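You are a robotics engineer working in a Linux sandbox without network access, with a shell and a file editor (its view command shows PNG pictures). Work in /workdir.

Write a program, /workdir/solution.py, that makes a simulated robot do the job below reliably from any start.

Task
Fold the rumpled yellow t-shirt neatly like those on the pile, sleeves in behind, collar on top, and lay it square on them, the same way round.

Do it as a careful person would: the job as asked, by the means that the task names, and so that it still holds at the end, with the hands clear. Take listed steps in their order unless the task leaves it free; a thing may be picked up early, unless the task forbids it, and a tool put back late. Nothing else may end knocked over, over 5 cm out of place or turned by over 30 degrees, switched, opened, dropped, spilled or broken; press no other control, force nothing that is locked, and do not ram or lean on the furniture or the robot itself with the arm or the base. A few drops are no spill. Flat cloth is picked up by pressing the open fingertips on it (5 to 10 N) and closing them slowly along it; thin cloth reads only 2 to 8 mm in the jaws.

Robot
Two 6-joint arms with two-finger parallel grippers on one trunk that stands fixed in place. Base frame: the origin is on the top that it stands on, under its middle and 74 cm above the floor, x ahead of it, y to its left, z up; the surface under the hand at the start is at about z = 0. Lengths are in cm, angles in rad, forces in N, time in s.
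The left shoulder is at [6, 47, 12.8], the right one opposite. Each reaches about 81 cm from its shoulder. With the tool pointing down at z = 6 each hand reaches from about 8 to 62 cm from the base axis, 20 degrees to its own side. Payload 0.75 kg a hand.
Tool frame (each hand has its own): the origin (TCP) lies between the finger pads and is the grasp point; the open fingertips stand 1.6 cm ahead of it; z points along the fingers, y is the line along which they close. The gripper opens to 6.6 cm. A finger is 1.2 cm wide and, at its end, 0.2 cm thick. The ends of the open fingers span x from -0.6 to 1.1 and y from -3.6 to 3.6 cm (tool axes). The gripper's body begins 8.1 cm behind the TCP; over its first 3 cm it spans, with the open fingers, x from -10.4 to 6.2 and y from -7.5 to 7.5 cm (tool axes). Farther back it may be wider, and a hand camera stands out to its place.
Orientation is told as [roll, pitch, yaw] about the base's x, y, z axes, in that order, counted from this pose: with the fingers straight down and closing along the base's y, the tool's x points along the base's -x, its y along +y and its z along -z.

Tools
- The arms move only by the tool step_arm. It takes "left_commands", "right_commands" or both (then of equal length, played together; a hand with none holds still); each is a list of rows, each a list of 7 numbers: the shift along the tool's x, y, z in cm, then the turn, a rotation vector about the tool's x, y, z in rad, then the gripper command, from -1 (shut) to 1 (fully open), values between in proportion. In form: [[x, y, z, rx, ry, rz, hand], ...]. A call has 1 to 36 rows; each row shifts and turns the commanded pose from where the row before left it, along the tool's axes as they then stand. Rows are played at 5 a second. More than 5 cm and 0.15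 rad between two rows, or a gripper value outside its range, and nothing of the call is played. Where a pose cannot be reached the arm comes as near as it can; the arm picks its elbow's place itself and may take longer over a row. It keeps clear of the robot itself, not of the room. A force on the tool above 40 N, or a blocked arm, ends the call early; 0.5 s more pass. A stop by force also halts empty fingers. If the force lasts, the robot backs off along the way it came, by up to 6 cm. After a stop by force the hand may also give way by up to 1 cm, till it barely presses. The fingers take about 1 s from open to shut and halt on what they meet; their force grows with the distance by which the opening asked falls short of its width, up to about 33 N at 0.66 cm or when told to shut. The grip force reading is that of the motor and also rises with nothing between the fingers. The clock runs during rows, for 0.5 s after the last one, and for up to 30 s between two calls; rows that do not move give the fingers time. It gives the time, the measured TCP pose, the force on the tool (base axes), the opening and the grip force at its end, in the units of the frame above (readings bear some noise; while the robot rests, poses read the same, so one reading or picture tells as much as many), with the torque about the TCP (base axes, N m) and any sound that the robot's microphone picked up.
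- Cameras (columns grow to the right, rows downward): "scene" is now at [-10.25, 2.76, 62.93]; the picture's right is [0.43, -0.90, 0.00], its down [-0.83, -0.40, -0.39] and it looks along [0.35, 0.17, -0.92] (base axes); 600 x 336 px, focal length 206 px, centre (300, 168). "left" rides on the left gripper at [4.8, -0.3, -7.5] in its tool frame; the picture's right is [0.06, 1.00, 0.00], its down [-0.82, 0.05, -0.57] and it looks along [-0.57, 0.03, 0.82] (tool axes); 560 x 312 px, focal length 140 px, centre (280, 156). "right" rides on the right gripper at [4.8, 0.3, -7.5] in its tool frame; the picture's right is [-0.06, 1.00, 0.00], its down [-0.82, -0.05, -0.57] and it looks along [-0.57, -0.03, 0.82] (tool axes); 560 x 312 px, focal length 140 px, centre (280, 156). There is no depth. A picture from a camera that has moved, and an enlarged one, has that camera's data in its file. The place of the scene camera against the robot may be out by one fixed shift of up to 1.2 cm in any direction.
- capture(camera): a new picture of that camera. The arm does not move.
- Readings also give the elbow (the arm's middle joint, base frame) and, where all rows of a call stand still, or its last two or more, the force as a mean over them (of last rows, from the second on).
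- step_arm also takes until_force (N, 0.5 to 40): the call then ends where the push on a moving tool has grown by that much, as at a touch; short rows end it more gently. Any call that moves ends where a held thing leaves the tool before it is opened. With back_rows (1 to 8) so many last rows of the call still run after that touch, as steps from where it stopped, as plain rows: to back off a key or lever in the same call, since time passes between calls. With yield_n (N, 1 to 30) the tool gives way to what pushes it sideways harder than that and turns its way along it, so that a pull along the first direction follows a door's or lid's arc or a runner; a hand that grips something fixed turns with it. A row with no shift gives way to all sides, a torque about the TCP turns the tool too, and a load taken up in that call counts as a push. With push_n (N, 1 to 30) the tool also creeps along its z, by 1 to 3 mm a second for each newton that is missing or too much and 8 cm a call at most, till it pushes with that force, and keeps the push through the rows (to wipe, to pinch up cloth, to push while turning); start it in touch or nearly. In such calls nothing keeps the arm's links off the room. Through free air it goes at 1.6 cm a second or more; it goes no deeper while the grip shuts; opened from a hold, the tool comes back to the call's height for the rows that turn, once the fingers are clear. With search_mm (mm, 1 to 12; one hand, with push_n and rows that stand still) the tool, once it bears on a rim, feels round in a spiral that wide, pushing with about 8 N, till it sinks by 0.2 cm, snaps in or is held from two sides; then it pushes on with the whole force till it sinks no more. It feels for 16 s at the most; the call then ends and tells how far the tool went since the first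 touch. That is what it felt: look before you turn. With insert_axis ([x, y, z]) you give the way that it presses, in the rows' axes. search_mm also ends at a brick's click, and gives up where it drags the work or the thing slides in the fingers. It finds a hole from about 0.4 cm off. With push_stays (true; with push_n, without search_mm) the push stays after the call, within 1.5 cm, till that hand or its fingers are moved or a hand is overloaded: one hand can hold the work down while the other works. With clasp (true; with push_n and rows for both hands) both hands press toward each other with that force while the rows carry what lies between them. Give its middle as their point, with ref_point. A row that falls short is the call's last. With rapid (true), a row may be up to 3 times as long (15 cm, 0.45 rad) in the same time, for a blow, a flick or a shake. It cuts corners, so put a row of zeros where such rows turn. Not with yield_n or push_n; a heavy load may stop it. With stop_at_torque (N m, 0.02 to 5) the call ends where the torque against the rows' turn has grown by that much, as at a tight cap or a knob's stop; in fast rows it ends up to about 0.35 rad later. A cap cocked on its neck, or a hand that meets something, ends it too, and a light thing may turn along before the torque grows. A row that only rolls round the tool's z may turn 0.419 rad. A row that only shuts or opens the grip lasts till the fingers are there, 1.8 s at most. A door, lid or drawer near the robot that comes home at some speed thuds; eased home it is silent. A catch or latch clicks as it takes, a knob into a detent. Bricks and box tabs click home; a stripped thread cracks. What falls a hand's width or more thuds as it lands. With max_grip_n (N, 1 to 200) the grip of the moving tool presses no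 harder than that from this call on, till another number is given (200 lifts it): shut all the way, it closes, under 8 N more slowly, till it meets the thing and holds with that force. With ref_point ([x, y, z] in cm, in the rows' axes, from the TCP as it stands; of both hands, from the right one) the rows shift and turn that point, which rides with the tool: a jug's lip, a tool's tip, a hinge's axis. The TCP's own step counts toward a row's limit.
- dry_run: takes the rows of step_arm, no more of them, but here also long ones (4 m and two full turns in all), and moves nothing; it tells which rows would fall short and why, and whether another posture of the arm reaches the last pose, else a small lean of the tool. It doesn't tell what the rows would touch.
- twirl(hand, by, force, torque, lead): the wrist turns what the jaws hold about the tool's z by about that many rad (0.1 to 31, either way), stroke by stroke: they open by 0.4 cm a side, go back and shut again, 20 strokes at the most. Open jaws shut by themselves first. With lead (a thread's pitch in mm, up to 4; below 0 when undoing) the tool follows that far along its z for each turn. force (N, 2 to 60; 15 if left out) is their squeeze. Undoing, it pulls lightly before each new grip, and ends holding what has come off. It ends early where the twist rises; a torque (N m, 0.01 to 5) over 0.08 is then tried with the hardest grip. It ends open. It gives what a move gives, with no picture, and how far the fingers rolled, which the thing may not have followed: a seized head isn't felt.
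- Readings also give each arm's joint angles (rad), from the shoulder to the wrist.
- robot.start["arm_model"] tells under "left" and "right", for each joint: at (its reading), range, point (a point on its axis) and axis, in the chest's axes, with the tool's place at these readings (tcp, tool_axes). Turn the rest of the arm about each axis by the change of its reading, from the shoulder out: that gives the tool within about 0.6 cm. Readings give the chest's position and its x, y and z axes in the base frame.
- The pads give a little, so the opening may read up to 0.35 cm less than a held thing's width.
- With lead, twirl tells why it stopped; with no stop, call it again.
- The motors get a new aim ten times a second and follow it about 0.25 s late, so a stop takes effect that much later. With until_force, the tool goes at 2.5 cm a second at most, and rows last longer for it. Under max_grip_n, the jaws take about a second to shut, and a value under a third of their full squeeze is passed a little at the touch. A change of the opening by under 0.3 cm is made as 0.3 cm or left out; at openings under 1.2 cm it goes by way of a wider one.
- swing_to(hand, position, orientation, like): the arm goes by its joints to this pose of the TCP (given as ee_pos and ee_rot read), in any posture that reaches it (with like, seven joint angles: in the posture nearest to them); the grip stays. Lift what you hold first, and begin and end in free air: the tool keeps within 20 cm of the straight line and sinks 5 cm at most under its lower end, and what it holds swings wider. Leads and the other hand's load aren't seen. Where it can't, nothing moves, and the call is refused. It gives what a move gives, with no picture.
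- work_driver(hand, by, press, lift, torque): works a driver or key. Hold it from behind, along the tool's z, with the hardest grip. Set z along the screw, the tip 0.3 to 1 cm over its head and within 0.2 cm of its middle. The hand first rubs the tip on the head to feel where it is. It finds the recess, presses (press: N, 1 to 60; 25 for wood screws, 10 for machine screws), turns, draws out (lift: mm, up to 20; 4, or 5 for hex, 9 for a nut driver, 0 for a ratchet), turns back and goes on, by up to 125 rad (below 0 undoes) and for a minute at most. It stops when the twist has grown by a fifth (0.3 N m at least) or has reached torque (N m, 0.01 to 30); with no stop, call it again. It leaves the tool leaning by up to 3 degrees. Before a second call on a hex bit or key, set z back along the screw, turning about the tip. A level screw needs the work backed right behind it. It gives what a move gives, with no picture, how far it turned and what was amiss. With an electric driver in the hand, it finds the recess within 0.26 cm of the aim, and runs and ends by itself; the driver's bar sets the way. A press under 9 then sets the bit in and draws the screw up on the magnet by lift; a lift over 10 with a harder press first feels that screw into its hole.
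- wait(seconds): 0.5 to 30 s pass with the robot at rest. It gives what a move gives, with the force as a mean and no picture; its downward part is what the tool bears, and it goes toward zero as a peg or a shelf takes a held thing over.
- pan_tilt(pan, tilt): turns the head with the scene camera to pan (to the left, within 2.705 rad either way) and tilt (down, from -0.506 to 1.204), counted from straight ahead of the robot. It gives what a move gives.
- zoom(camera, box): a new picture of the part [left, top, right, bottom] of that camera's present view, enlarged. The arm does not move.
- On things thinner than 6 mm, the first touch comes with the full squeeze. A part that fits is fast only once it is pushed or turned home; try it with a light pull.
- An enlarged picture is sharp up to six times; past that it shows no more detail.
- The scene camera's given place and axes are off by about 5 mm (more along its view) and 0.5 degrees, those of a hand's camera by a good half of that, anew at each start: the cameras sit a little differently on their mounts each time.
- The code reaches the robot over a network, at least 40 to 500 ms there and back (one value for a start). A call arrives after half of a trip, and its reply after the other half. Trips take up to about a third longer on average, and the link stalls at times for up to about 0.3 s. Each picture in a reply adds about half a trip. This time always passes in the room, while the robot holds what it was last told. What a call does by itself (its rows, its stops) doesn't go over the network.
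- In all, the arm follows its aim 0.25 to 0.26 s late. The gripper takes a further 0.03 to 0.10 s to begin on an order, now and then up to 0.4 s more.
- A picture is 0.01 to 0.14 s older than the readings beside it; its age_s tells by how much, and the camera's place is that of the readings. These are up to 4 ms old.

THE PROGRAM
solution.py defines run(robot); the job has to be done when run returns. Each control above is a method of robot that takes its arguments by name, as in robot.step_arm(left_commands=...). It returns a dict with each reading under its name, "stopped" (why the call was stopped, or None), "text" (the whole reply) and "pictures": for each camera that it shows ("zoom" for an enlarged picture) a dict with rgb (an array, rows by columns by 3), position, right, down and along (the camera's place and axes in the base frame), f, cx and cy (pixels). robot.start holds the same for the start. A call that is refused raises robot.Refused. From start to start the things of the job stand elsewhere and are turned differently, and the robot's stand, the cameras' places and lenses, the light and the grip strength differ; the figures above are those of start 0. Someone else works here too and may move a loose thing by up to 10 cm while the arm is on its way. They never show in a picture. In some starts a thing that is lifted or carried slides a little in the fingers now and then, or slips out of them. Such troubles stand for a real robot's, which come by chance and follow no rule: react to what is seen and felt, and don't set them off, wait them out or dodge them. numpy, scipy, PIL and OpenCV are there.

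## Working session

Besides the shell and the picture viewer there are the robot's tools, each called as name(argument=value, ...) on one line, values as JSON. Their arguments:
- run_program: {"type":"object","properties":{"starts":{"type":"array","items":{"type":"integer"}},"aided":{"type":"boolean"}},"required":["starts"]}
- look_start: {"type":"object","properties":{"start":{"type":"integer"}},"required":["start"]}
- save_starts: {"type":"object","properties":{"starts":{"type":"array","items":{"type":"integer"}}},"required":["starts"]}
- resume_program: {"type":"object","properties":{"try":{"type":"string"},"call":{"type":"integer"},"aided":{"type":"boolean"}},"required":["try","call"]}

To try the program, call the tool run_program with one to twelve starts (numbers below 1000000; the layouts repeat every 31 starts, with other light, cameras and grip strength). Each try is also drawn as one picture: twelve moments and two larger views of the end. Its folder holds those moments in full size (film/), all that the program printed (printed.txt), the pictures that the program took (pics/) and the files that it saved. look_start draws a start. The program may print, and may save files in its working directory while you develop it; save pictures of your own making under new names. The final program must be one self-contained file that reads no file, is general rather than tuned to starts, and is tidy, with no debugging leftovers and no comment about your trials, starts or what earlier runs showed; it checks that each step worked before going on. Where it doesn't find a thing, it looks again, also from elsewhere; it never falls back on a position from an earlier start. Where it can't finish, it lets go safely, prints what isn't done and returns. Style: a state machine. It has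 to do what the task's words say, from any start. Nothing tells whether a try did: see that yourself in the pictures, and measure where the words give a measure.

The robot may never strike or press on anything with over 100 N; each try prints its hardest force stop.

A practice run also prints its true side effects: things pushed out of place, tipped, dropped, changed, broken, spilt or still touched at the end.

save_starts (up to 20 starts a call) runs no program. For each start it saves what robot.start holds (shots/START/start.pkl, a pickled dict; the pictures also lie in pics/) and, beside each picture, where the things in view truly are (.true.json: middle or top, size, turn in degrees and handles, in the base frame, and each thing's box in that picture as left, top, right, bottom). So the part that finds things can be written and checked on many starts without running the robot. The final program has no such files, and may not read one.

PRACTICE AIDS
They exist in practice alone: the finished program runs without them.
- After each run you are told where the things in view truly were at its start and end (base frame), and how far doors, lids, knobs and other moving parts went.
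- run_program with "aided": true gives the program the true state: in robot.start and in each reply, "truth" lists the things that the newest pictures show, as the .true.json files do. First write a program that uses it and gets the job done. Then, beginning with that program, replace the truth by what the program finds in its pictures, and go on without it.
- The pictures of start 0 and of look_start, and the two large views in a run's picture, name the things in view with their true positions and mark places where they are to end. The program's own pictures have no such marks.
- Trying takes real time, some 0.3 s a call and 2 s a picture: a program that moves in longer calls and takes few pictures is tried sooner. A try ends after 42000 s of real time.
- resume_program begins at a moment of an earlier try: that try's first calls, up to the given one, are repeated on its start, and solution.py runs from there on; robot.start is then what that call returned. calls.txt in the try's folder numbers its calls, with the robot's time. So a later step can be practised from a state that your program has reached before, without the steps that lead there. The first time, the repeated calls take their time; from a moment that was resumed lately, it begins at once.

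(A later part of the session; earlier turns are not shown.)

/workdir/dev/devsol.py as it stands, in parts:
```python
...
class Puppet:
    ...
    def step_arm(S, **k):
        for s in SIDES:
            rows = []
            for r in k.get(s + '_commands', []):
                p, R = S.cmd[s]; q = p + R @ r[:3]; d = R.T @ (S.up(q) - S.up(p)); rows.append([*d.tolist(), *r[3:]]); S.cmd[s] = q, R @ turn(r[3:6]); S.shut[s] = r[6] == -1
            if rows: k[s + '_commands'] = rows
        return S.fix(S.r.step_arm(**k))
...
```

View /workdir/view/a.png

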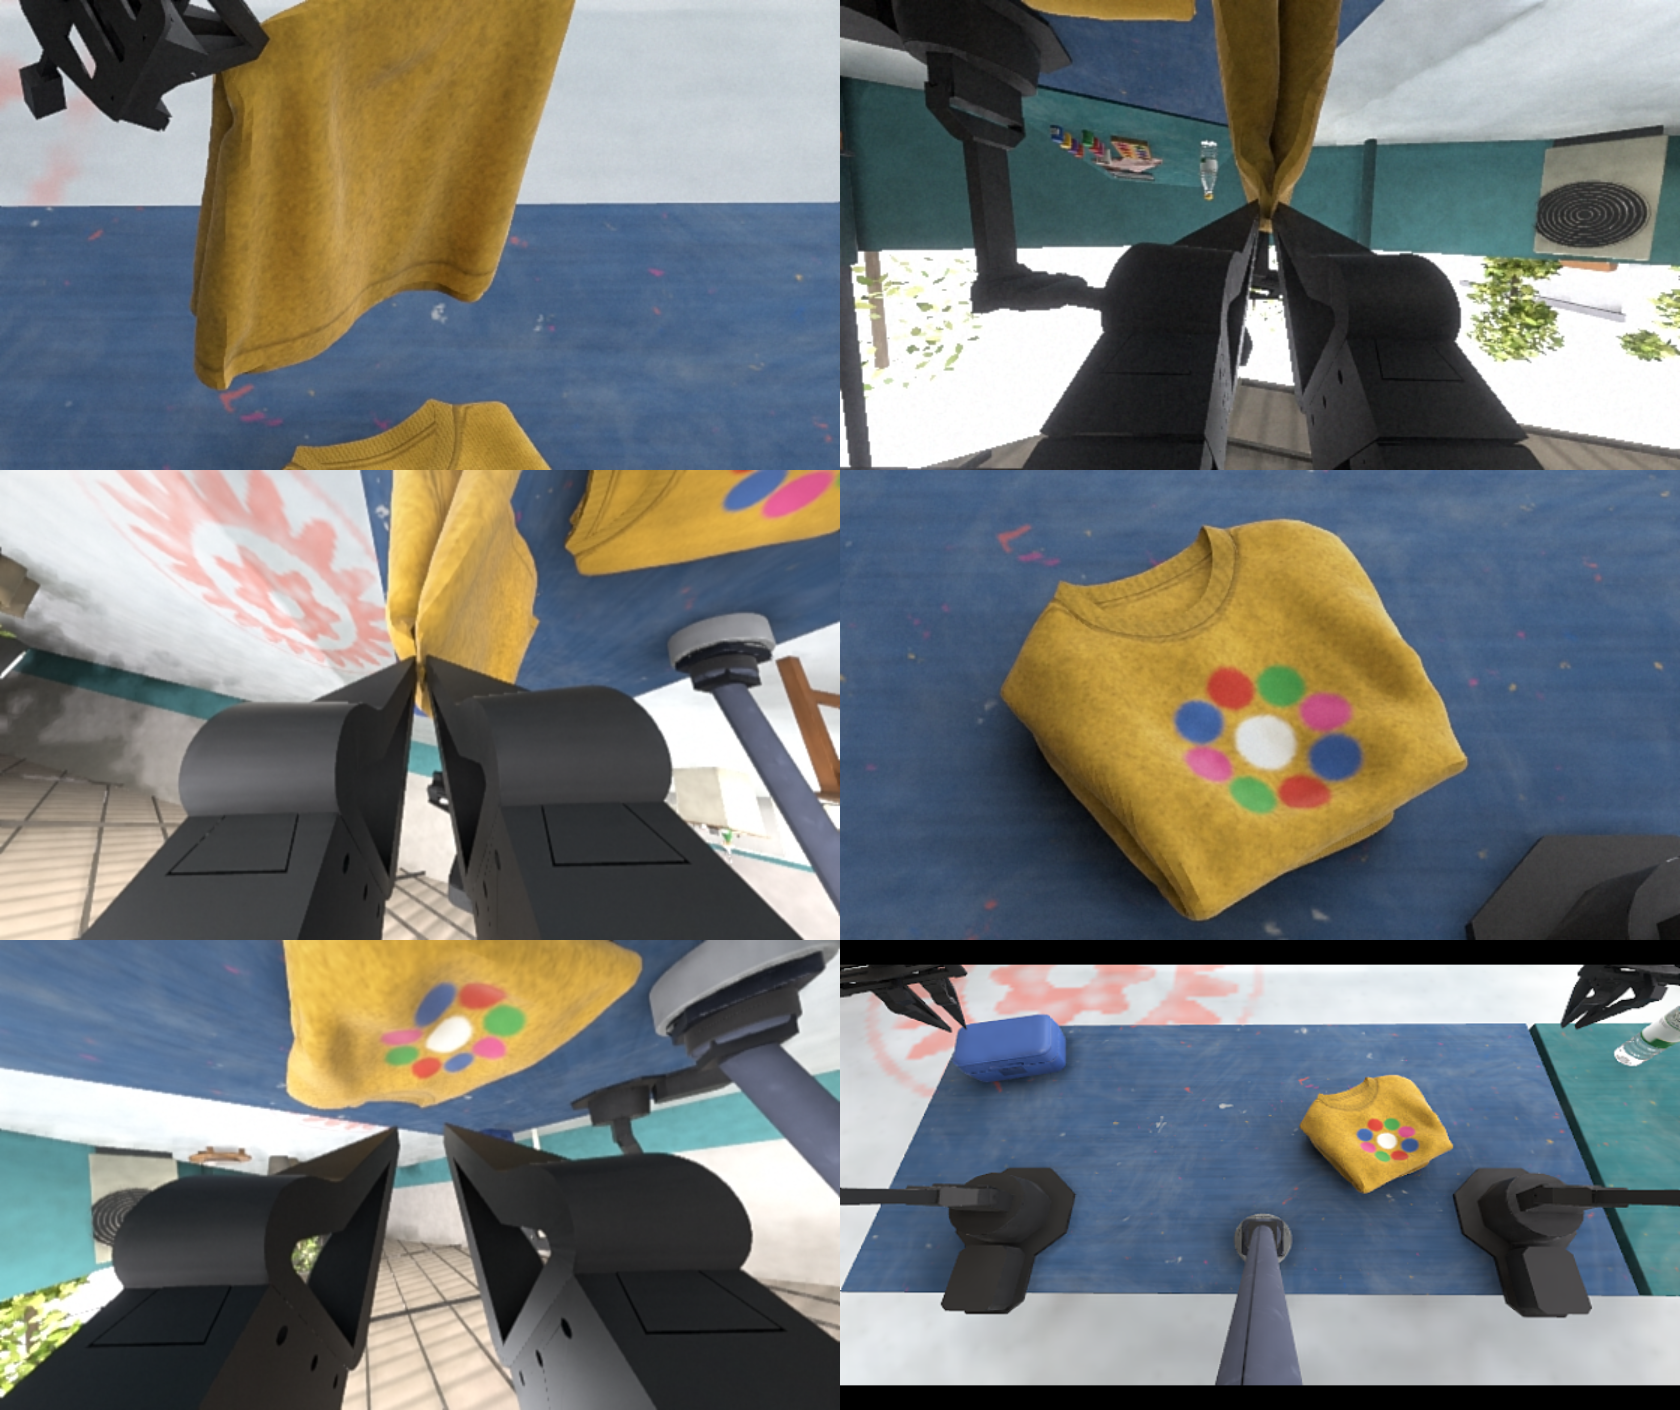

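```bash
cd /workdir; ls -d runs/00[5-9]* runs/010*; for d in runs/007*; do echo == $d; ls $d | head -40 | tr '\n' ' '; (cat $d/log.txt 2>/dev/null || cat $d/printed.txt) | tail -25 | cut -c1-220; done | head -120; which gcc cc g++ clang; python -c "import numba" 
```

```text
runs/005_start12
runs/005_start13
runs/005_start14
runs/005_start16
runs/006_start0
runs/006_start1
runs/006_start10
runs/006_start13
runs/006_start18
runs/006_start19
runs/006_start2
runs/006_start23
runs/006_start25
runs/006_start28
runs/006_start30
runs/006_start5
runs/007_start12
runs/007_start13
runs/007_start14
runs/007_start16
runs/007_start17
runs/007_start19
runs/007_start2
runs/007_start25
runs/007_start30
runs/007_start43
runs/007_start44
runs/007_start5
runs/008_start12
runs/009_start16
runs/010_start0
runs/010_start11
runs/010_start14
runs/010_start15
runs/010_start2
runs/010_start21
runs/010_start24
runs/010_start25
runs/010_start28
runs/010_start4
runs/010_start5
runs/010_start9
== runs/007_start12
calls.txt d01_L0.png d02_trail.png d03_stretch.png d04_L1.png d05_trail.png d06_stretch.png d07_L2.png d08_hang.png d09_L3.png d10_hang.png d11_L4.png d12_hang.png d13_L5.png d14_s1_held.png d15_s1.png d16_h1_held.png d17_h1.png d18_both-1_held.png d19_side-1.png d20_half2_held.png d21_packet.png d22_lifted.png d23_above.png d24_onpile.png d25_end.png film film.png log.txt pics printed.txt solution.py    fold both1 cost 112.9 {'left': (-14, 0, 30), 'right': (144, 50, 35)}
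   fold s1 cost 0.2 {'left': (-14, 0, 30)}
[113] 247s/4145 pinch s1 | l [26.  31.   0.3] e=[ 0.8 -0.1  0.6] F=[ 1.4 -1.1  9.8] w=0.33
[114] 251s/4230 over | l [20.1 10.8  1.6] e=[ 0.6  0.5 -0. ] F=[-2.1  7.9  1.9] w=0.3
[121] 259s look s1 area=1047 ([[43.5, -11.6, 0.3], [50.4, 14.5, 0.9], [19.0, 13.4, 2.0], [16.4, -8.4, 0.2]], [10.6, 15.1, 0.2], 0.69, 3.3)
   fold h1 cost 0.9 {'left': (-16, 0, 5)}
[124] 273s/4461 pinch h1 | l [50.6 14.9  0.3] e=[0.8 0.1 0.6] F=[ 5.  -2.5  9.1] w=0.33
[125] 274s/4481 over | l [49.6 10.7  1.4] e=[ 0.6  0.6 -0.2] F=[-4.3  4.8  1.8] w=0.33
[132] 282s look h1 area=1039 ([[43.5, -11.6, 0.3], [48.6, 9.2, 1.2], [19.7, 13.8, 1.9], [16.4, -8.4, 0.2]], [10.6, 15.1, 0.2], 0.68, 3.3)
   fold both-1 cost 1.2 {'left': (-14, 0, 30), 'right': (160, 0, 15)}
[135] 296s/4711 pinch both-1 | l [16.5 -6.7  0.4] e=[0.7 0.1 0.6] F=[-1.3  5.6  7.9] w=0.41 | r [42.5 -9.7  0.1] e=[-0.5  0.8  0.6] F=[0.1 1.8 9.5] w=0.81
[136] 299s/4787 over | l [21.5  8.9  2.1] e=[0.5 0.1 0.5] F=[ 0.  -2.4  3.8] w=0.37 | r [45.3 -2.6  1.7] e=[-0.  -0.1  0.1] F=[-1.1 -0.5  2.1] w=0.3
[143] 308s look side-1 area=739 ([[45.6, -4.1, 0.7], [48.7, 9.2, 1.2], [19.6, 14.2, 2.1], [21.2, 6.5, 4.2]], [10.5, 15.1, 0.2], 0.48, 4.9)
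   strip 0.18259307625190657 43.45862231077597 [-8.9 10.9]
   fold half2 cost 4.0 {'left': (50, 30, 35), 'right': (107, 20, 20)}
[146] 320s/5187 pinch half2 | l [50.7  8.8  0.5] e=[ 0.8 -0.7  0.6] F=[-6.7  5.7  9.6] w=0.3 | r [45.9 -3.5  0.6] e=[-0.3  0.9  0.6] F=[2.6 4.8 7.8] w=0.3
[147] 327s/5311 over | l [15.6 20.4  1.4] e=[ 1.2 -0.2 -0.2] F=[ 1.2 -0.6  5.7] w=0.3 | r [10.3  6.4  1.2] e=[ 0.1  0.2 -0.4] F=[0.6 1.  3.7] w=0.3
[154] 335s look packet area=439 ([[9.5, 5.5, 2.3], [13.1, 21.1, 2.2], [18.0, 14.1, 1.7], [18.8, 5.7, 2.2]], [9.5, 14.2, 0.2], 0.28, 6.1)
   packet 21.799568307386867 43.682426698697064 [-10.5  12. ]
   transfer 0.15486506658833518 [74.  15.   4.8]
[157] 344s/5499 pinch packet | r [27.6 10.6  0.2] e=[-0.3  0.4  0.6] F=[-4.5 -9.5  6.9] w=0.63
[158] 346s/5541 lift3 | r [27.4  9.4  0.9] e=[-0.3 -0.2 -2.1] F=[ 5.9 16.5 -1.6] w=0.59
[159] 349s/5604 lifted | r [20.  12.5 27.6] e=[-0.1  0.6 -2.3] F=[ 3.1 11.5  4.3] w=0.59
[164] 359s/5790 onpile | r [ 20.6 -23.8   8.6] e=[ 0.2 -0.  -0.1] F=[2.4 0.9 1.9] w=0.59
END {'name': 'yellow t-shirt', 'centre': [29.1, -26.0, 7.9], 'corners': [[41.0, -18.7, 5.4], [22.4, -14.8, 8.1], [18.6, -28.7, 8.4], [34.9, -38.1, 3.3]], 'top_z': 11.6, 'own_corners': [[36.2, -35.3, 6.9], [40.0, -19.5, 6
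== runs/007_start13
calls.txt d01_L0.png d02_trail.png d03_stretch.png d04_L1.png d05_trail.png d06_stretch.png d07_L2.png d08_trail.png d09_stretch.png d10_L3.png d11_hang.png d12_L4.png d13_trail.png d14_stretch.png d15_L5.png d16_hang.png film film.png log.txt pics printed.txt solution.py [96] 213s/3909 hang | l [57.3 17.4 44.2] e=[-0.  -0.1 -0.8] F=[-0.8 -0.2 -0.1] w=0.31 | r [57.9 -8.2 44. ] e=[ 0.5  0.2 -1. ] F=[4.  3.9 3.7] w=0.18
[101] 225s/4045 laid | l [11.  17.5  1.7] e=[0.7 0.  0.2] F=[ 0.4 -0.9  2. ] w=0.29 | r [11.3 -8.3  1.7] e=[1.  0.2 0.2] F=[1.  2.3 2.5] w=0.18
[103] 228s/4096 unpleat | l [10.5 17.2  0.2] e=[ 0.8 -0.2  0.3] F=[2.4 2.2 9.4] w=3.41 | r [10.2 -8.3  0. ] e=[ 0.8  0.3 -0.1] F=[-0.9 -0.6  3.1] w=3.45
[108] 234s look L4 area=1270 ([[8.5, 18.4, 1.1], [10.4, -7.0, 0.2], [40.2, -9.9, 0.1], [39.5, 24.4, 0.1]], [49.5, 12.7, 0.2], 0.83, 3.9)
   fits c1.04 c1.31 c1.36 c1.26 F1.60
[111] 246s/4224 pinch tip | l [10.3 18.2  0.2] e=[ 0.4 -0.7  0.6] F=[-1.1 -2.1  7.7] w=0.35
[112] 249s/4257 up | l [10.4 18.3 37.7] e=[ 0.  -0.3 -0.3] F=[-1.8  0.4 -4.3] w=0.33
[114] 257s/4376 trail | l [36.1 27.9  6.3] e=[ 0.1 -0.4  0.3] F=[-0.5 -1.9  3.2] w=0.33
[116] 257s look trail area=545 ([[35.2, 29.1, 5.8], [26.2, 14.3, 0.1], [23.5, -15.3, 1.2], [19.7, 8.3, 1.0]], [26.2, 3.8, 0.3], 0.32, 7.6)
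[119] 266s/4526 pinch low | r [ 23.9 -13.2   0.1] e=[0.7 0.5 0.6] F=[0.7 1.4 8.9] w=0.46
   d 43.68166233743537
   stretch cmd=41.7 meas=42.1 f=1.6,-1.6 w=0.33,0.44
   stretch cmd=43.2 meas=43.2 f=6.1,6.2 w=0.33,0.44
   stretch cmd=44.7 meas=44.7 f=7.2,4.9 w=0.33,0.44
   stretch cmd=46.2 meas=46.0 f=6.8,4.7 w=0.33,0.44
   stretch cmd=47.7 meas=47.4 f=6.6,5.9 w=0.33,0.44
   stretch cmd=49.2 meas=48.7 f=7.8,5.7 w=0.33,0.44
[129] 282s/4759 laid | l [31.1 34.5  1.6] e=[-0.  -0.4  0.1] F=[-4.5 -0.8  0.8] w=0.33 | r [ 43.6 -12.3   1.6] e=[-0.3  0.3  0.1] F=[-8.5 -3.8 -0.1] w=0.44
[134] 288s look L5 area=888 ([[32.9, 33.9, 1.2], [22.8, 9.7, 0.6], [44.4, -14.9, 1.3], [12.6, 16.1, 0.1]], [24.4, -5.5, 0.3], 0.59, 3.3)
   fits c0.60 c1.10 c1.36 c2.02 F2.36
[137] 304s/5041 pinch pair | l [18.7  3.7  0.4] e=[ 0.6 -0.7  0.6] F=[-0.4 -2.9  8.4] w=0.31 | r [36.1 -9.1  0.1] e=[0.9 0.3 0.6] F=[0.6 1.  9.3] w=0.37
   d 22.3 turn -52.36889651442359 k 1
[139] 308s/5137 hang | l [ 5.9 13.6 41.7] e=[ 0.2 -0.5 -0.8] F=[ 0.6 -0.3 -4.9] w=0.24 | r [ 6.2 -8.5 42. ] e=[ 0.5 -0.3 -0.5] F=[0.6 7.9 9.1] w=0.26
[144] 319s/5284 laid | l [50.2 13.6  1.3] e=[ 0.1 -0.5 -0.2] F=[-11.2   7.2  -0.1] w=0.26 | r [50.3 -7.9  1.5] e=[0.1 0.3 0. ] F=[-2.3 -1.   1.6] w=0.29
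[146] 322s/5329 unpleat | l [50.3 14.2  0.2] e=[ 0.2 -0.5 -0.7] F=[ 8.8 -5.7  0.3] w=3.45 | r [50.4 -8.2  0.3] e=[ 0.3  0.3 -0.1] F=[-1.  -1.2  1.5] w=3.45
== runs/007_start14
calls.txt d01_L0.png d02_trail.png d03_stretch.png d04_L1.png d05_trail.png d06_stretch.png d07_L2.png d08_hang.png d09_L3.png d10_hang.png d11_L4.png d12_hang.png d13_L5.png d14_hang.png film film.png log.txt pics printed.txt solution.py [58] 98s/2318 laid | l [28.7 39.7  1.2] e=[-0.8 -0.3 -0.3] F=[-4.9 -1.8  0.4] w=0.32 | r [41.9 -8.5  1.3] e=[-0.6  0.1 -0.2] F=[-7.5 -5.5  0.9] w=0.22
[63] 104s look L2 area=1042 ([[42.7, -8.1, 0.2], [28.7, 9.5, 1.0], [30.8, 41.2, 0.2], [10.0, -0.3, 1.1]], [12.7, 25.0, 0.2], 0.7, 2.2)
   fits c0.43 c0.43 c1.20 F2.10 c2.00
[65] 120s/2687 pinch pair | l [22.8 32.8  0.2] e=[ 0.4 -0.1  0.6] F=[ 2.8  1.  10.1] w=0.38 | r [12.7 13.9  0.1] e=[0.4 0.6 0.6] F=[-0.2 11.1  8.9] w=0.22
   d 22.3 turn 12.410358127764594 k -1
[67] 125s/2846 hang | l [59.3 13.5 42.7] e=[-0.   0.8  0.2] F=[0.2 0.  2.4] w=0.35 | r [53.5 -8.7 41.8] e=[-0.1  0.1 -0.7] F=[-10.   -9.1  -8.2] w=0.21
[72] 135s/3011 laid | l [16.7 24.8  1.9] e=[0.4 0.6 0.4] F=[2.3 5.4 2.3] w=0.35 | r [11.2  2.5  1.5] e=[ 0.6 -0.2  0. ] F=[ 0.3 -2.9  3.8] w=0.21
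[78] 142s look L3 area=1226 ([[44.4, -10.7, 0.2], [49.2, 13.9, 2.2], [24.3, 29.3, 0.1], [21.3, -1.8, 3.5]], [10.0, 13.7, 0.2], 0.8, 3.5)
   fits c1.31 c1.35 c1.35 c1.46 F1.89
[81] 158s/3370 pinch pair | l [14.6 22.7  0.2] e=[ 0.3 -0.2  0.6] F=[ 1.3 -0.2  9.1] w=0.38 | r [12.7  2.1  0.2] e=[0.8 0.5 0.6] F=[ 0.4 -3.2  8.4] w=0.83
   d 22.3 turn 20.93241811355818 k 1
[83] 162s/3446 hang | l [-0.7 11.7 42.1] e=[ 0.1  0.5 -0.4] F=[  3.1   5.1 -11.5] w=0.37 | r [  5.1 -10.1  41.6] e=[ 0.1  0.2 -0.9] F=[-1.3 12.4 10.6] w=0.34
[88] 171s/3606 laid | l [41.6 22.6  1.7] e=[-0.6 -0.1  0.2] F=[-7.   3.4  1.1] w=0.35 | r [47.7  1.7  1.4] e=[-0.3  0.5 -0.1] F=[-10.   -9.6   1.4] w=0.34
[94] 179s look L4 area=1168 ([[22.5, -14.6, 0.2], [10.6, 7.1, 0.2], [32.2, 28.6, 0.6], [42.8, -1.7, 0.1]], [41.4, 11.9, 0.6], 0.74, 4.0)
   fits c1.16 c1.32 c1.61 c1.65 F2.23
[97] 194s/3913 pinch pair | l [11.6  8.7  0.1] e=[ 0.2 -0.1  0.6] F=[0.4 2.  8.1] w=0.3 | r [ 24.3 -12.5   0.3] e=[0.8 0.8 0.6] F=[1.4 1.2 8. ] w=0.42
   d 25.900000000000002 turn -22.65913788994079 k -1
[99] 200s/4000 hang | l [53.4 25.6 44.8] e=[-0.5  0.2 -0.2] F=[-4.   0.3 -2.9] w=0.29 | r [57.2 -0.  44.1] e=[-0.1  0.2 -0.9] F=[-11.3  -8.   -6.5] w=0.3
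[104] 210s/4141 laid | l [ 7.8 19.5  1.4] e=[ 0.5  0.3 -0.1] F=[ 1.  -1.3  2.9] w=0.27 | r [11.5 -6.2  1.7] e=[0.8 0.2 0.2] F=[1.  1.5 3.7] w=0.3
[110] 217s look L5 area=1285 ([[8.6, -6.1, 0.4], [6.8, 18.6, 0.3], [34.2, 27.0, 0.1], [37.4, -4.7, 0.1]], [46.3, 11.2, 1.9], 0.82, 3.3)
   fits c1.21 c1.26 c1.39 c1.42 F1.69
[113] 229s/4311 pinch pair | l [ 8.2 19.8  0.1] e=[0.4 0.1 0.6] F=[0.7 1.6 7.3] w=0.34 | r [10.  -6.   0.2] e=[1.2 0.7 0.6] F=[ 0.3  2.4 11.1] w=0.45
   d 25.900000000000002 turn -18.645972739339133 k 1
[115] 233s/4372 hang | l [ 8.  29.4 44.7] e=[-0.4  0.9 -0.3] F=[ 2.5 -0.1 -6.2] w=0.32 | r [ 2.   4.1 43.5] e=[ 0.2  0.5 -1.5] F=[-0.4  5.1  1.2] w=0.45
[120] 242s/4504 laid | l [53.6 16.7  1.6] e=[-0.2  0.3  0.1] F=[-14.8   9.   -0.4] w=0.34 | r [47.2 -8.4  1.3] e=[ 0.1  0.2 -0.2] F=[-13.7 -10.1  -0.4] w=0.43
== runs/007_start16
calls.txt d01_L0.png d02_trail.png d03_stretch.png d04_L1.png d05_trail.png d06_stretch.png d07_L2.png d08_trail.png d09_stretch.png d10_L3.png d11_trail.png d12_stretch.png d13_L4.png d14_hang.png d15_L5.png d16_both1_held.png d17_side1.png d18_both-1_held.png d19_side-1.png d20_half2_held.png d21_packet.png d22_lifted.png d23_above.png film film.png log.txt pics printed.txt solution.py [171] 377s look packet area=342 ([[46.4, 11.2, 0.2], [43.3, -2.6, 1.9], [37.8, 5.3, 0.8], [39.4, 1.8, 2.4]], [47.9, 4.1, 0.2], 0.23, 5.7)
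   packet 19.712428231434277 41.12920501607694 [-10.8   7. ]
   transfer 1.6301762631180936 [  81.2   35.  -200.3]
[174] 386s/6828 pinch packet | r [48.1  6.5  1.8] e=[-0.2  0.2  0.6] F=[-8.4 -7.6  8.5] w=0.14
[175] 388s/6848 lift3 | r [47.8  5.8  1.8] e=[-0.4  0.3 -1.2] F=[ 9.6 12.5  1.4] w=0.14
[176] 391s/6957 lifted | r [40.4  5.4 26.6] e=[ 0.3  0.1 -2.8] F=[ 2.4  3.2 -3. ] w=0.14
Traceback (most recent call last):
  File "/workdir/dev/exp7.py", line 200, in run
    try: X(robot,{**BASE,**VAR.get(no,{})}).run()
         ~~~~~~~~~~~~~~~~~~~~~~~~~~~~~~~~~~~~~~^^
  File "/workdir/dev/exp7.py", line 185, in run
    if flat.rigid_error<V["ok"]+.4*(S.nl>1) and S.nl>=V['minlay']: S.transfer(S.folds(flat)); return
                                                                   ~~~~~~~~~~^^^^^^^^^^^^^^^
  File "/workdir/dev/exp7.py", line 176, in transfer
    S.hands.lay(G,{s:(0,0)},{s:tool_axes(y+DD,t)},L-2,drag+2,speed=2,end_height=2.5,base=6.2); S.note('onpile',[s]); S.snap('onpile')
    ~~~~~~~~~~~^^^^^^^^^^^^^^^^^^^^^^^^^^^^^^^^^^^^^^^^^^^^^^^^^^^^^^^^^^^^^^^^^^^^^^^^^^^^^^
  File "/workdir/dev/sol.py", line 882, in lay
    self.arms.move({side: way[1:] for side, way in ways.items()}, speed=speed)
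    ~~~~~~~~~~~~~~^^^^^^^^^^^^^^^^^^^^^^^^^^^^^^^^^^^^^^^^^^^^^^^^^^^^^^^^^^^^
  File "/workdir/dev/sol.py", line 239, in move
    self._check_arrival(sides)
    ~~~~~~~~~~~~~~~~~~~^^^^^^^
  File "/workdir/dev/sol.py", line 252, in _check_arrival
    raise Setback(f"the {side} hand fell short of its pose")
sol.Setback: the right hand fell short of its pose
== runs/007_start17
calls.txt d01_L0.png d02_trail.png d03_stretch.png d04_L1.png d05_trail.png d06_stretch.png d07_L2.png d08_trail.png d09_stretch.png d10_L3.png d11_hang.png film film.png log.txt pics printed.txt solution.py [84] 160s/3913 laid | l [39.  27.5  1.5] e=[-0.5 -0.1  0. ] F=[-5.8  1.9  0.8] w=0.45 | r [ 39.  -12.    1.4] e=[-0.5  0.6 -0.1] F=[-5.9 -4.3  1.7] w=0.53
[89] 166s look L3 area=710 ([[37.8, -14.5, 0.7], [36.4, -9.0, 1.9], [31.3, 24.8, 1.0], [17.9, 10.9, 0.9]], [37.2, 28.0, 0.2], 0.46, 3.9)
   fits c1.44 c1.55 c1.57 c1.95 F2.87
[92] 177s/4060 pinch pair | l [42.7 28.1  0.1] e=[ 0.8 -0.2  0.6] F=[1.  0.3 9.3] w=0.42 | r [20.6 10.6  0.5] e=[0.5 0.7 0.6] F=[-1.  -9.1  8.4] w=0.35
   d 25.900000000000002 turn 50.55493355148849 k -1
[94] 183s/4166 hang | l [57.6 17.6 44.6] e=[ 0.3  0.2 -0.4] F=[1.2 0.5 2.1] w=0.37 | r [57.1 -8.2 43.7] e=[-0.2  0.2 -1.3] F=[-6.7 -6.  -5.9] w=0.34
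Traceback (most recent call last):
  File "/workdir/dev/exp7.py", line 200, in run
    try: X(robot,{**BASE,**VAR.get(no,{})}).run()
         ~~~~~~~~~~~~~~~~~~~~~~~~~~~~~~~~~~~~~~^^
  File "/workdir/dev/exp7.py", line 190, in run
    if all(f.lies_single(p,1.5) for p in hm): S.spread(f,hm,42); continue
                                              ~~~~~~~~^^^^^^^^^
  File "/workdir/dev/exp7.py", line 109, in spread
    S.hands.lay(G,sp,ax,length,V['drag'],speed=V['lay_speed']); S.note('laid')which: no gcc in (/usr/local/sbin:/usr/local/bin:/usr/sbin:/usr/bin:/sbin:/bin)
which: no cc in (/usr/local/sbin:/usr/local/bin:/usr/sbin:/usr/bin:/sbin:/bin)
which: no g++ in (/usr/local/sbin:/usr/local/bin:/usr/sbin:/usr/bin:/sbin:/bin)
which: no clang in (/usr/local/sbin:/usr/local/bin:/usr/sbin:/usr/bin:/sbin:/bin)
Traceback (most recent call last):
  File "<string>", line 1, in <module>
    import numba
ModuleNotFoundError: No module named 'numba'
```

```bash
cd /workdir; cp solution.py old/sol013.py; cat > solution.py <<'E'
def run(robot):
    t = robot.start['time']
    def go(tag, rows):
        nonlocal t
        r = robot.step_arm(right_commands=rows); print(tag, round(r['time'] - t, 2), r['right_grip_width']); t = r['time']
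    go('open', [[0,0,0,0,0,0,0.0]])
    for d in (0, 0.002, 0.02, 0.06, 0.15):
        go('shut %g' % d, [[0,0,d,0,0,0,g] for g in (-0.25,-0.5,-0.75,-1)])
        go('still', [[0,0,0,0,0,0,-1]])
        go('open', [[0,0,-4*d,0,0,0,0.0]]*2)
    go('turn', [[0,0,0,0,0,0.003,g] for g in (-0.25,-0.5,-0.75,-1)])
E
cat src/c_vision.py src/d_pattern.py
```

```text
# ---------------------------------------------------------------- pictures

class View:
    """One picture with its camera, put right by a shift and a small turn of the camera."""

    def __init__(self, picture, correction=np.zeros(6)):
        self.rgb = np.asarray(picture["rgb"])
        self.position = np.asarray(picture["position"], float) + correction[:3]
        self.axes = np.array([picture[key] for key in ("right", "down", "along")], float).T @ turn(correction[3:])
        self.f = float(picture["f"])
        self.centre = np.array([picture["cx"], picture["cy"]], float)

    def pixel(self, points):
        local = (np.asarray(points, float) - self.position) @ self.axes
        return self.centre + self.f * local[..., :2] / np.maximum(local[..., 2:], 1e-3)

    def ray(self, pixels):
        return unit(at_height((np.asarray(pixels, float) - self.centre) / self.f, 1.0) @ self.axes.T)

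    def on_plane(self, pixels, point, normal):
        rays = self.ray(pixels)
        return self.position + rays * (((point - self.position) @ normal) / (rays @ normal))[..., None]

    def sample(self, image, points):
        """The values of an image of this view at a 2-D array of points in the room."""
        where = np.clip(self.pixel(points) - 0.5, -1e4, 1e4).astype(np.float32)
        return cv2.remap(image, where[..., 0], where[..., 1], cv2.INTER_LINEAR)

    def covered_by(self, corners):
        """The pixels inside the convex hull of some points in the room."""
        mask = np.zeros(self.rgb.shape[:2], np.uint8)
        if ((corners - self.position) @ self.axes[:, 2]).min() > 1:
            cv2.fillConvexPoly(mask, cv2.convexHull(np.round(self.pixel(corners) - 0.5).astype(np.int32)), 1)
        return mask > 0


class Grid:
    """A raster over a rectangle of a plane; rows run along the first coordinate."""

    def __init__(self, low, high, per_cm):
        self.low, self.per_cm = np.asarray(low, float), per_cm
        self.shape = tuple(np.ceil((np.asarray(high) - self.low) * per_cm).astype(int))

    def points(self, cells=None):
        if cells is None:
            cells = np.stack(np.indices(self.shape), -1)
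        return self.low + cells / self.per_cm

    def cells(self, points):
        return (np.asarray(points, float)[..., :2] - self.low) * self.per_cm

    def filled(self, polygon):
        mask = np.zeros(self.shape, np.uint8)
        cv2.fillPoly(mask, [np.round(16 * self.cells(polygon)[:, ::-1]).astype(np.int32)], 1, shift=4)
        return mask > 0


class Region:
    """A patch of a plane, with its outline and the signed distance from it (negative inside)."""

    def __init__(self, grid, mask):
        self.grid, self.mask = grid, mask
        inside = mask.astype(np.uint8)
        outer = cv2.distanceTransform(1 - inside, cv2.DIST_L2, cv2.DIST_MASK_PRECISE)
        inner = cv2.distanceTransform(inside, cv2.DIST_L2, cv2.DIST_MASK_PRECISE)
        self.field = cv2.GaussianBlur(np.where(mask, 0.5 - inner, outer - 0.5) / grid.per_cm, (0, 0), 0.8)
        contour = max(cv2.findContours(inside, cv2.RETR_EXTERNAL, cv2.CHAIN_APPROX_NONE)[0], key=len)
        self.outline = resampled(grid.points(contour[:, 0, ::-1]), 0.25)
        self.area = mask.sum() / grid.per_cm ** 2
        self.centre = grid.points(np.argwhere(mask).mean(0))

    def distance(self, points):
        cells = self.grid.cells(points)
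        held = np.clip(cells, 0, np.array(self.grid.shape) - 1.001)
        whole = held.astype(int)
        i, j = whole[..., 0], whole[..., 1]
        a, b = held[..., 0] - i, held[..., 1] - j
        field = self.field
        return ((field[i, j] * (1 - b) + field[i, j + 1] * b) * (1 - a)
                + (field[i + 1, j] * (1 - b) + field[i + 1, j + 1] * b) * a
                + np.abs(cells - held).sum(-1) / self.grid.per_cm)

    def nearest_edge(self, point):
        return self.outline[np.linalg.norm(self.outline - point, axis=1).argmin()]


def resampled(polygon, spacing):
    """Evenly spaced points round a closed polygon."""
    closed = np.vstack([polygon, polygon[:1]])
    along = np.concatenate([[0], np.cumsum(np.linalg.norm(np.diff(closed, axis=0), axis=1))])
    marks = np.linspace(0, along[-1], max(3, round(along[-1] / spacing)), endpoint=False)
    return np.stack([np.interp(marks, along, closed[:, k]) for k in (0, 1)], -1)


def yellow(rgb):
    """The pixels of the cloth's colour, in light and in shade."""
    red, green, blue = cv2.split(cv2.GaussianBlur(rgb.astype(np.float32), (0, 0), 0.8))
    return ((np.minimum(red, 1.25 * green) - blue > 0.27 * red + 5) & (green < 1.13 * red) & (green > 0.48 * red))


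def opened(mask, size):
    kernel = cv2.getStructuringElement(cv2.MORPH_ELLIPSE, (size, size))
    return cv2.morphologyEx(mask.astype(np.uint8), cv2.MORPH_OPEN, kernel) > 0


def widened(mask, size):
    return cv2.dilate(mask.astype(np.uint8), cv2.getStructuringElement(cv2.MORPH_ELLIPSE, (size, size))) > 0


def patches(mask, least=1):
    """The connected parts of a mask with their holes filled, the largest first."""
    contours = cv2.findContours(mask.astype(np.uint8), cv2.RETR_EXTERNAL, cv2.CHAIN_APPROX_NONE)[0]
    return [cv2.drawContours(np.zeros(mask.shape, np.uint8), [contour], -1, 1, cv2.FILLED) > 0
            for contour in sorted(contours, key=cv2.contourArea, reverse=True) if cv2.contourArea(contour) >= least]


# ---------------------------------------------------------------- the shirt's pattern

# The flat shirt (cm): u from its middle line, v from the middle of its neck.
LENGTH, HALF_WIDTH, PRINT_DEPTH, CREASE = 43.2, 15.3, 14.6, 9.45
HALF_OUTLINE = np.array([(0, -0.2), (5.6, 0.8), (7, -0.2), (13.2, -2.9), (24.5, -10.2), (18.8, -18.7),
                         (HALF_WIDTH, -17.2), (HALF_WIDTH, -LENGTH)])
OUTLINE = np.vstack([HALF_OUTLINE, HALF_OUTLINE[:0:-1] * (-1, 1)])
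HALF_TOP = np.array([(0, -0.3), (1, -0.23), (2, -0.11), (3, 0.1), (4, 0.39), (4.5, 0.64), (5, 0.98), (5.5, 0.93),
                     (6, 0.54), (6.5, 0.06), (7, -0.19), (8, -0.66), (9, -1.12), (10, -1.53), (14, -3.5)])


def tips_of(silhouette, depth=3.0):
    """The corners of a silhouette, as (index on its outline, inward direction, sharpness)."""
    outline = silhouette.outline
    step = round(depth / 0.25)
    before, after = np.roll(outline, step, 0) - outline, np.roll(outline, -step, 0) - outline
    inwards = unit(unit(before) + unit(after))
    sharpness = np.where(silhouette.distance(outline + 0.5 * (before + after)) < 0,
                         math.pi - np.arccos(np.clip((unit(before) * unit(after)).sum(1), -1, 1)), 0)
    return [(k, inwards[k], float(sharpness[k])) for k in range(len(outline))
            if sharpness[k] > 0.5 and sharpness[k] >= np.roll(sharpness, step - k)[:2 * step + 1].max()]


def likely_hems(silhouette):
    """Straight edges between two corners that may be the hem: (doubt, frame, width), the best first."""
    outline, found = silhouette.outline, []
    corners = [index for index, _, sharpness in tips_of(silhouette) if sharpness > 0.6]
    for first, second in itertools.permutations(corners, 2):
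        ring = np.roll(outline, -first, 0)
        last = (second - first) % len(outline)
        width = np.linalg.norm(ring[last] - ring[0])
        if not 23 < width < 36 or 0.25 * last > 1.3 * width:
            continue
        frame = Frame((ring[0] + ring[last]) / 2, heading(ring[last] - ring[0]) + QUARTER)
        if frame.local(silhouette.centre)[1] < 0:
            frame = Frame(frame.origin, frame.angle + math.pi)
        ring = frame.local(ring)
        doubt = ((width - 30.8) / 2.5) ** 2 + (np.abs(ring[:last, 1]).mean() / 0.9) ** 2
        doubt += excess((34 - ring[:, 1].max()) / 4) + excess((ring[:, 1].max() - 47) / 2)
        for corner, way in ((0, -1), (last, 1)):
            flank = (ring[(corner + way * np.arange(12, 76)) % len(ring)] - ring[corner]) * (-np.sign(ring[corner, 0]), 1)
            slant = np.median(np.arctan2(flank[:, 0], flank[:, 1]))
            doubt += (slant / (0.21 if slant < 0 else 0.49)) ** 2 + np.abs(flank @ direction(-slant)).mean() ** 2
        found.append((float(doubt), frame, float(width)))
    return sorted(found, key=lambda entry: entry[0])


def likely_collars(silhouette, reach=10.0):
    """The stretches of the outline that look most like the collar: (error, frame at the neck), the best first."""
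    half = HALF_TOP[HALF_TOP[:, 0] <= reach]
    top = np.vstack([half[:0:-1] * (-1, 1), half])
    before, after = np.roll(silhouette.outline, 21, 0), np.roll(silhouette.outline, -21, 0)
    ups = unit(after - before)[:, ::-1] * (-1, 1)
    ups *= np.sign(np.median(silhouette.distance(silhouette.outline + ups)))
    necks = (before + after) / 2 - 0.95 * ups
    laid = necks[:, None] + top[:, :1] * (ups[:, ::-1] * (1, -1))[:, None] + top[:, 1:] * ups[:, None]
    errors = (silhouette.distance(laid) ** 2).mean(1)
    shoulders = np.maximum(top[:, :1] * (1, -1) - 6, 0) / 4

    def residuals(values):
        bent = top * (1 + values[3] / 10, 1) + np.outer(shoulders @ values[4:], (0, 1))
        return np.concatenate([silhouette.distance(Frame(values[:2], values[2] / 8).world(bent)), 0.75 * values[3:]])

    dips = [k for k in np.argsort(errors) if errors[k] <= np.roll(errors, 10 - k)[:21].min()]
    fits = [least_squares(residuals, [*necks[k], 8 * heading(ups[k]), 0, 0, 0], max_nfev=15) for k in dips[:5]]
    return [(math.sqrt(2 * fit.cost / len(top)), Frame(fit.x[:2], fit.x[2] / 8))
            for fit in sorted(fits, key=lambda fit: fit.cost)]


def farthest(points, axis, way, marks):
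    """The indices of the points of an outline that lie farthest one way along an axis, at marks of the other axis."""
    aside = np.abs(points[:, 1 - axis] - np.reshape(marks, (-1, 1)))
    return (way * points[:, axis] - 200 * np.maximum(aside - 0.4, 0)).argmax(1)


class Edge:
    """The straight line nearest to one side of an outline between two marks, as far as that side is in plain view."""

    def __init__(self, points, plain, axis, way, low, high, usual):
        marks = np.linspace(low, high, 29)
        found = farthest(points, axis, way, marks)
        marks, values = marks[plain[found]], points[found[plain[found]], axis]
        self.seen = len(marks) > 3
        if not self.seen:
            marks, values = np.zeros(1), np.array([usual])
        first, second = np.nonzero(marks[:, None] - marks > 4)
        self.slope = float(np.median((values[second] - values[first]) / (marks[second] - marks[first]))) if len(first) > 5 else 0.0
        self.offset = float(np.median(values - self.slope * marks))
        self.roughness = float(np.sqrt(np.mean((values - self.at(marks)) ** 2)))
        self.bulge = float(np.max(way * (values - self.at(marks))))

    def at(self, mark):
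        return self.offset + self.slope * mark


class Trunk:
    """The hem and the sides of a shirt that lies face up; the sides named in folded are turned under.

    Its frame has its origin at the neck and runs along the shirt's middle line, as the open sides
    tell it, or else along the creases.
    """

    def __init__(self, outline, plain, neck, folded=()):
        frame, span = neck, {way: way * (7.0 if way in folded else 13.5) for way in (-1, 1)}
        for _ in range(4):
            self.frame, self.outline = frame, frame.local(outline)
            self.hem = Edge(self.outline, plain, 1, -1, span[-1], span[1], -LENGTH)
            self.length = -self.hem.offset
            self.sides = {way: Edge(self.outline, plain, 0, way, 3 - self.length, -4 if way in folded else 19 - self.length,
                                    way * (CREASE if way in folded else HALF_WIDTH)) for way in (-1, 1)}
            level = 8 - self.length
            slopes = [(side.at(level) - way * HALF_WIDTH) / level
                      for way, side in self.sides.items() if side.seen and way not in folded]
            frame = frame.moved(twist=-math.atan(np.mean(slopes or [self.sides[way].slope for way in folded] or 0)))
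        self.top = float(self.outline[:, 1].max())

    def top_at(self, u):
        return self.outline[farthest(self.outline, 1, 1, u)[0], 1]

    def reach(self, way, v):
        """How far out one side lies at this level."""
        return way * self.sides[way].at(v)

    def width(self, v):
        return self.reach(1, v) + self.reach(-1, v)
```

run_program(starts=[25])

```text
start 25: the program ran to its end; ended at 24 s after 17 calls; force stops 0; side effects: none; picture: runs/014_start25/film.png
truly, at the start (base frame, cm): yellow t-shirt middle [7.6, 15.0, 2.6], its own corners (two of the hem, then the upper outer ends) [[9.4, 14.5, 0.1], [5.4, 19.9, 0.1], [2.9, 23.2, 0.5], [14.9, 8.4, 0.1]], the middle of its top edge [6.3, 26.4, 0.1], 24% lying open; folded yellow t-shirt middle [24.6, -21.5, 5.2], turned -68.0 degrees; folded yellow t-shirt middle [25.0, -21.2, 3.1], turned -67.0 degrees; folded yellow t-shirt middle [24.7, -21.8, 1.0], turned -69.0 degrees; lunch box lid middle [47.7, 56.9, 6.7], turned to -0.0 degrees (shut 0.0, open 105.0); lunch box middle [48.0, 57.0, 2.2], turned -78.0 degrees; water bottle middle [48.0, -85.0, 10.7], turned -78.0 degrees
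truly, at the end (base frame, cm): yellow t-shirt middle [7.6, 15.0, 2.6], its own corners (two of the hem, then the upper outer ends) [[9.4, 14.5, 0.1], [5.4, 19.9, 0.1], [2.9, 23.2, 0.5], [14.9, 8.4, 0.1]], the middle of its top edge [6.3, 26.4, 0.1], 24% lying open; folded yellow t-shirt middle [24.6, -21.5, 5.2], turned -68.0 degrees; folded yellow t-shirt middle [25.0, -21.2, 3.1], turned -67.0 degrees; folded yellow t-shirt middle [24.7, -21.8, 1.0], turned -69.0 degrees; lunch box lid middle [47.7, 56.9, 6.7], turned to -0.0 degrees (shut 0.0, open 105.0); lunch box middle [48.0, 57.0, 2.2], turned -78.0 degrees; water bottle middle [48.0, -85.0, 10.7], turned -78.0 degrees
truly, parts that move: lunch box lid turns from 0 (shut) to 105 (open) degrees: -0 at the start, -0 to -0 on the way, -0 at the end
open 1.3 3.29
shut 0 1.7 0.0
still 0.9 0.0
open 1.6 3.29
shut 0.002 2.3 0.0
still 1.0 0.0
open 1.6 3.29
shut 0.02 2.2 0.0
still 1.0 0.0
open 1.6 3.29
shut 0.06 1.7 0.0
still 1.0 0.0
open 1.2 3.29
shut 0.15 1.5 0.0
still 1.0 0.0
open 1.1 3.29
turn 1.5 0.0
```

```bash
cd /workdir; cat src/e_room.py
```

```text
# ---------------------------------------------------------------- the camera, the pile and the table

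TABLE_GRID = Grid((-30, -70), (75, 70), 2)
CLOTH_HEIGHT = 0.5


def fingertip_pixel(view, backdrop, tip, axes):
    """Where the end of the shut fingers shows against the backdrop, or None."""
    expected = view.pixel(tip)
    along = unit(expected - view.pixel(tip - 4 * axes[:, 2]))
    per_cm = view.f / np.linalg.norm(tip - view.position)
    pixels = np.stack(np.indices(view.rgb.shape[:2])[::-1], -1) + 0.5
    before = backdrop.sample(backdrop.rgb, view.position + 50 * view.ray(pixels))
    ratio = ((cv2.GaussianBlur(view.rgb, (0, 0), 1.5) + 8.0) / (before + 8.0)).min(-1)
    ratio = np.clip(200 * ratio, 0, 200).astype(np.uint8)
    near = np.linalg.norm(pixels - expected, axis=-1) < 5 * per_cm
    if near.sum() < 100:
        return None
    limit = cv2.threshold(ratio[near], 0, 1, cv2.THRESH_OTSU)[0]
    fingers = patches(opened(near & (ratio <= limit), 5), per_cm ** 2)
    if not fingers:
        return None
    found = pixels[fingers[0]]
    reach = found @ along
    end = found[reach > reach.max() - 0.35 * per_cm].mean(0)
    end += along * (reach.max() - end @ along)
    return end if np.linalg.norm(end - expected) < 4 * per_cm else None


def camera_correction(sightings):
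    """The shift and turn of the scene camera that best explain (picture, point, pixel) sightings."""
    def residuals(correction):
        misses = []
        for picture, point, pixel in sightings:
            view = View(picture, correction)
            misses.append((view.pixel(point) - pixel) * np.linalg.norm(point - view.position) / view.f / 0.35)
        return np.concatenate(misses)

    spread = np.array([1.0, 1.0, 1.0, 0.012, 0.012, 0.012])
    best = least_squares(lambda x: np.concatenate([residuals(x * spread), x]), np.zeros(6),
                         loss="soft_l1", f_scale=1.5).x * spread
    return best, float(np.median(np.linalg.norm(residuals(best).reshape(-1, 2), axis=1)) * 0.35)


class Pile:
    """The stack of folded shirts; its frame lies in the middle of the top one."""

    HALF_SIZE = np.array([9.2, 11.2])
    PRINT = np.array([0.0, -4.8])
    HEIGHT = 6.2

    def __init__(self, frame):
        self.frame = frame

    def corners(self, margin=0.0, height=HEIGHT):
        ring = self.frame.world(np.array([(1, 1), (-1, 1), (-1, -1), (1, -1)]) * (self.HALF_SIZE + margin))
        return np.vstack([at_height(ring, height), at_height(ring, 0.0)])

    def distance(self, points):
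        return box_distance(self.frame.local(points), self.HALF_SIZE + 0.5)

    def shift_from(self, other):
        return float(np.linalg.norm(self.corners() - other.corners(), axis=1).max())


def top_of_pile(view):
    """The yellow patches at the pile's height that bear a print: (cloth, print) pairs of regions."""
    grid = Grid(TABLE_GRID.low, (75, 70), 5)
    cloth = view.sample(255 * yellow(view.rgb).astype(np.uint8), at_height(grid.points(), Pile.HEIGHT)) > 127
    colours = view.sample(view.rgb, at_height(grid.points(), Pile.HEIGHT))
    found = []
    for patch in patches(cloth, 200 * grid.per_cm ** 2):
        marks = opened(patch & ~cloth & (colours.max(-1) > 0.4 * np.median(colours[patch & cloth][:, 0])), 7)
        marks = patches(widened(marks, 9), 35 * grid.per_cm ** 2)
        if marks:
            found.append((Region(grid, patch), Region(grid, marks[0])))
    return sorted(found, key=lambda pair: -pair[1].area)


def fit_pile(view, cloth, mark):
    """Fits the top shirt's edges that face away from the camera, with the print off its middle."""
    along = np.linspace(-0.7, 0.7, 12)[:, None]
    outwards = np.repeat([(1, 0), (-1, 0), (0, -1), (0, 1)], len(along), axis=0)
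    rim = (outwards + np.tile(along, (4, 1)) * outwards[:, ::-1]) * (Pile.HALF_SIZE - (0.3, 0.4))

    def residuals(values):
        frame = Frame(values[:2], values[2] / 10)
        gaps = cloth.distance(frame.world(rim))
        hides_side = ((rim - frame.local(view.position)) * outwards).sum(-1) > 2
        gaps = np.where(hides_side, gaps, np.maximum(gaps, 0) + 0.1 * np.minimum(gaps, 0))
        return np.concatenate([gaps, np.tile(frame.local(mark.centre) - Pile.PRINT, 12)])

    starts = [np.array([*Frame(mark.centre, angle).world(-Pile.PRINT), 10 * angle])
              for angle in np.radians(np.arange(0, 360, 6))]
    start = min(starts, key=lambda values: np.minimum(np.abs(residuals(values)), 3).sum())
    best = least_squares(residuals, start, loss="cauchy", f_scale=0.6, diff_step=1e-3)
    return Pile(Frame(best.x[:2], wrapped(best.x[2] / 10))), float(np.abs(best.fun).mean())


class Table:
    """How far a point is from the table's edge and from the things that stand on it."""

    def __init__(self, view):
        floor = at_height(TABLE_GRID.points(), 0.0)
        cloth = widened(view.sample(255 * yellow(view.rgb).astype(np.uint8), floor) > 0, 9)
        tone = np.log(cv2.medianBlur(view.sample(view.rgb, floor), 5) + 6.0)
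        change = tone - np.median(tone[widened(cloth, 21) & ~cloth], axis=0)
        light = change.mean(-1)
        hue = np.linalg.norm(change - light[..., None], axis=-1)
        bare = patches(opened((np.abs(light + 0.2) < 0.8) & (hue < 0.12 - 0.1 * np.minimum(light, 0)), 5))[0]
        top = TABLE_GRID.filled(cv2.convexHull(TABLE_GRID.points()[bare].astype(np.float32))[:, 0])
        things = opened(top & ~bare & ~cloth, 9)
        things |= np.linalg.norm(floor, axis=-1) < POST_FOOT_RADIUS
        for shoulder in SHOULDER.values():
            things |= np.linalg.norm(floor[..., :2] - shoulder[:2], axis=-1) < ARM_FOOT_RADIUS
        self.top, self.things = Region(TABLE_GRID, top), Region(TABLE_GRID, things)


class Sight:
    """The shirt as one close-up shows it: its silhouette, where that is its own edge, and what shows of its print."""

    WHOLE_PRINT = 38.0

    def __init__(self, view, silhouette, plain, height=CLOTH_HEIGHT):
        self.view, self.silhouette, self.plain = view, silhouette, plain
        points = silhouette.grid.points()
        colours = view.sample(view.rgb, at_height(points, height))
        lit = colours.max(-1) > 0.4 * np.median(colours[silhouette.mask][:, 0])
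        marks = opened((silhouette.field < -0.7) & ~yellow(colours) & lit, 7)
        groups = patches(widened(marks, 15))
        self.print = points[marks & groups[0]] if groups else np.zeros((0, 2))
        self.print_middle = None
        if len(self.print) > self.WHOLE_PRINT * silhouette.grid.per_cm ** 2:
            self.print_middle = np.array(cv2.minEnclosingCircle(self.print.astype(np.float32))[0])

    def print_area(self, frame, middle, half_size=(9, 9)):
        """How much of the print shows in a rectangle of a frame."""
        inside = box_distance(frame.local(self.print) - middle, half_size) < 0
        return float(inside.sum()) / self.silhouette.grid.per_cm ** 2

    def collar_above_print(self, reach):
        """The frame of the collar that fits with the place of the print, or None."""
        if self.print_middle is None:
            return None
        for error, collar in likely_collars(self.silhouette, reach):
            if error < 0.36 and np.linalg.norm((collar.local(self.print_middle) + (0, PRINT_DEPTH)) / (4, 2.5)) < 1:
                return collar
        return None

    def neck(self, angle):
        """The frame at the neck of a folded shirt that points about this way, or None."""
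        if self.print_middle is None:
            return None
        frame = Frame(self.print_middle, angle)
        outline = frame.local(self.silhouette.outline)
        frame = frame.moved((0, outline[farthest(outline, 1, 1, 0)[0], 1] + 0.3))
        collar = self.collar_above_print(8)
        if collar is not None and np.linalg.norm(collar.origin - frame.origin) < 3.5:
            return Frame(collar.origin, angle)
        return frame

    def trunk(self, neck, folded=()):
        return Trunk(self.silhouette.outline, self.plain, neck, folded)


class Eyes:
    """The scene camera and what it has shown of the pile and the table."""

    PAN, TILT = 0.0, 1.2
    PILE_MARGIN = 1.2

    def __init__(self, robot):
        self.robot = robot
        self.correction, self.calibrated = np.zeros(6), False
        self.overview = self.pile = self.table = None

    def turn_head(self, pan=PAN, tilt=TILT):
        self.robot.pan_tilt(pan=pan, tilt=tilt)

    def capture(self):
        self.overview = View(self.robot.capture(camera="scene")["pictures"]["scene"], self.correction)
        return self.overview

    def enlarge(self, points, margin):
        """The raw picture of the part of the view that holds these points."""
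        around = np.reshape(points, (-1, 1, 3)) + margin * np.array([(1, 1, 0), (1, -1, 0), (-1, 1, 0), (-1, -1, 0)])
        pixels = self.overview.pixel(around.reshape(-1, 3))
        size = np.array(self.overview.rgb.shape[1::-1])
        low = np.clip(pixels.min(0), 0, size - 20)
        high = np.clip(pixels.max(0), low + 20, size)
        return self.robot.zoom(camera="scene", box=[*low.tolist(), *high.tolist()])["pictures"]["zoom"]

    def close_up(self, points, margin):
        return View(self.enlarge(points, margin), self.correction)

    def find_pile(self):
        """Looks for the pile in the newest overview, near where it was; keeps the last sighting if it is covered."""
        found = [fit_pile(self.overview, *pair) for pair in top_of_pile(self.overview)]
        found = [(pile, error) for pile, error in found if self.pile is None or pile.shift_from(self.pile) < 18]
        pile, error = min(found, key=lambda entry: entry[1], default=(None, math.inf))
        if error < 0.8:
            self.pile = pile
        return error < 0.8

    def behind_pile(self, margin):
        """The part of the table that the pile hides."""
        corners = self.overview.on_plane(self.overview.pixel(self.pile.corners(margin)), CLOTH_HEIGHT * UP, UP)
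        return Region(TABLE_GRID, TABLE_GRID.filled(cv2.convexHull(corners[:, :2].astype(np.float32))[:, 0]))

    def _cloth(self, view, grid):
        mask = yellow(view.rgb) & ~view.covered_by(self.pile.corners(self.PILE_MARGIN))
        mask = view.sample(255 * mask.astype(np.uint8), at_height(grid.points(), CLOTH_HEIGHT)) > 127
        return patches(opened(mask, 3), 30 * grid.per_cm ** 2)

    def find_shirt(self):
        """The shirt beside the pile, or None if the newest overview does not show it."""
        rough = self._cloth(self.overview, TABLE_GRID)
        if not rough:
            return None
        points = TABLE_GRID.points()[rough[0]]
        view = self.close_up(at_height(points[::7], 0.0), 4)
        grid = Grid(points.min(0) - 8, points.max(0) + 8, 6)
        fine = self._cloth(view, grid)
        if not fine:
            return None
        silhouette = Region(grid, fine[0])
        room = np.minimum(self.behind_pile(self.PILE_MARGIN).distance(silhouette.outline),
                          -self.table.top.distance(silhouette.outline))
        return Sight(view, silhouette, room > 0.6)
```

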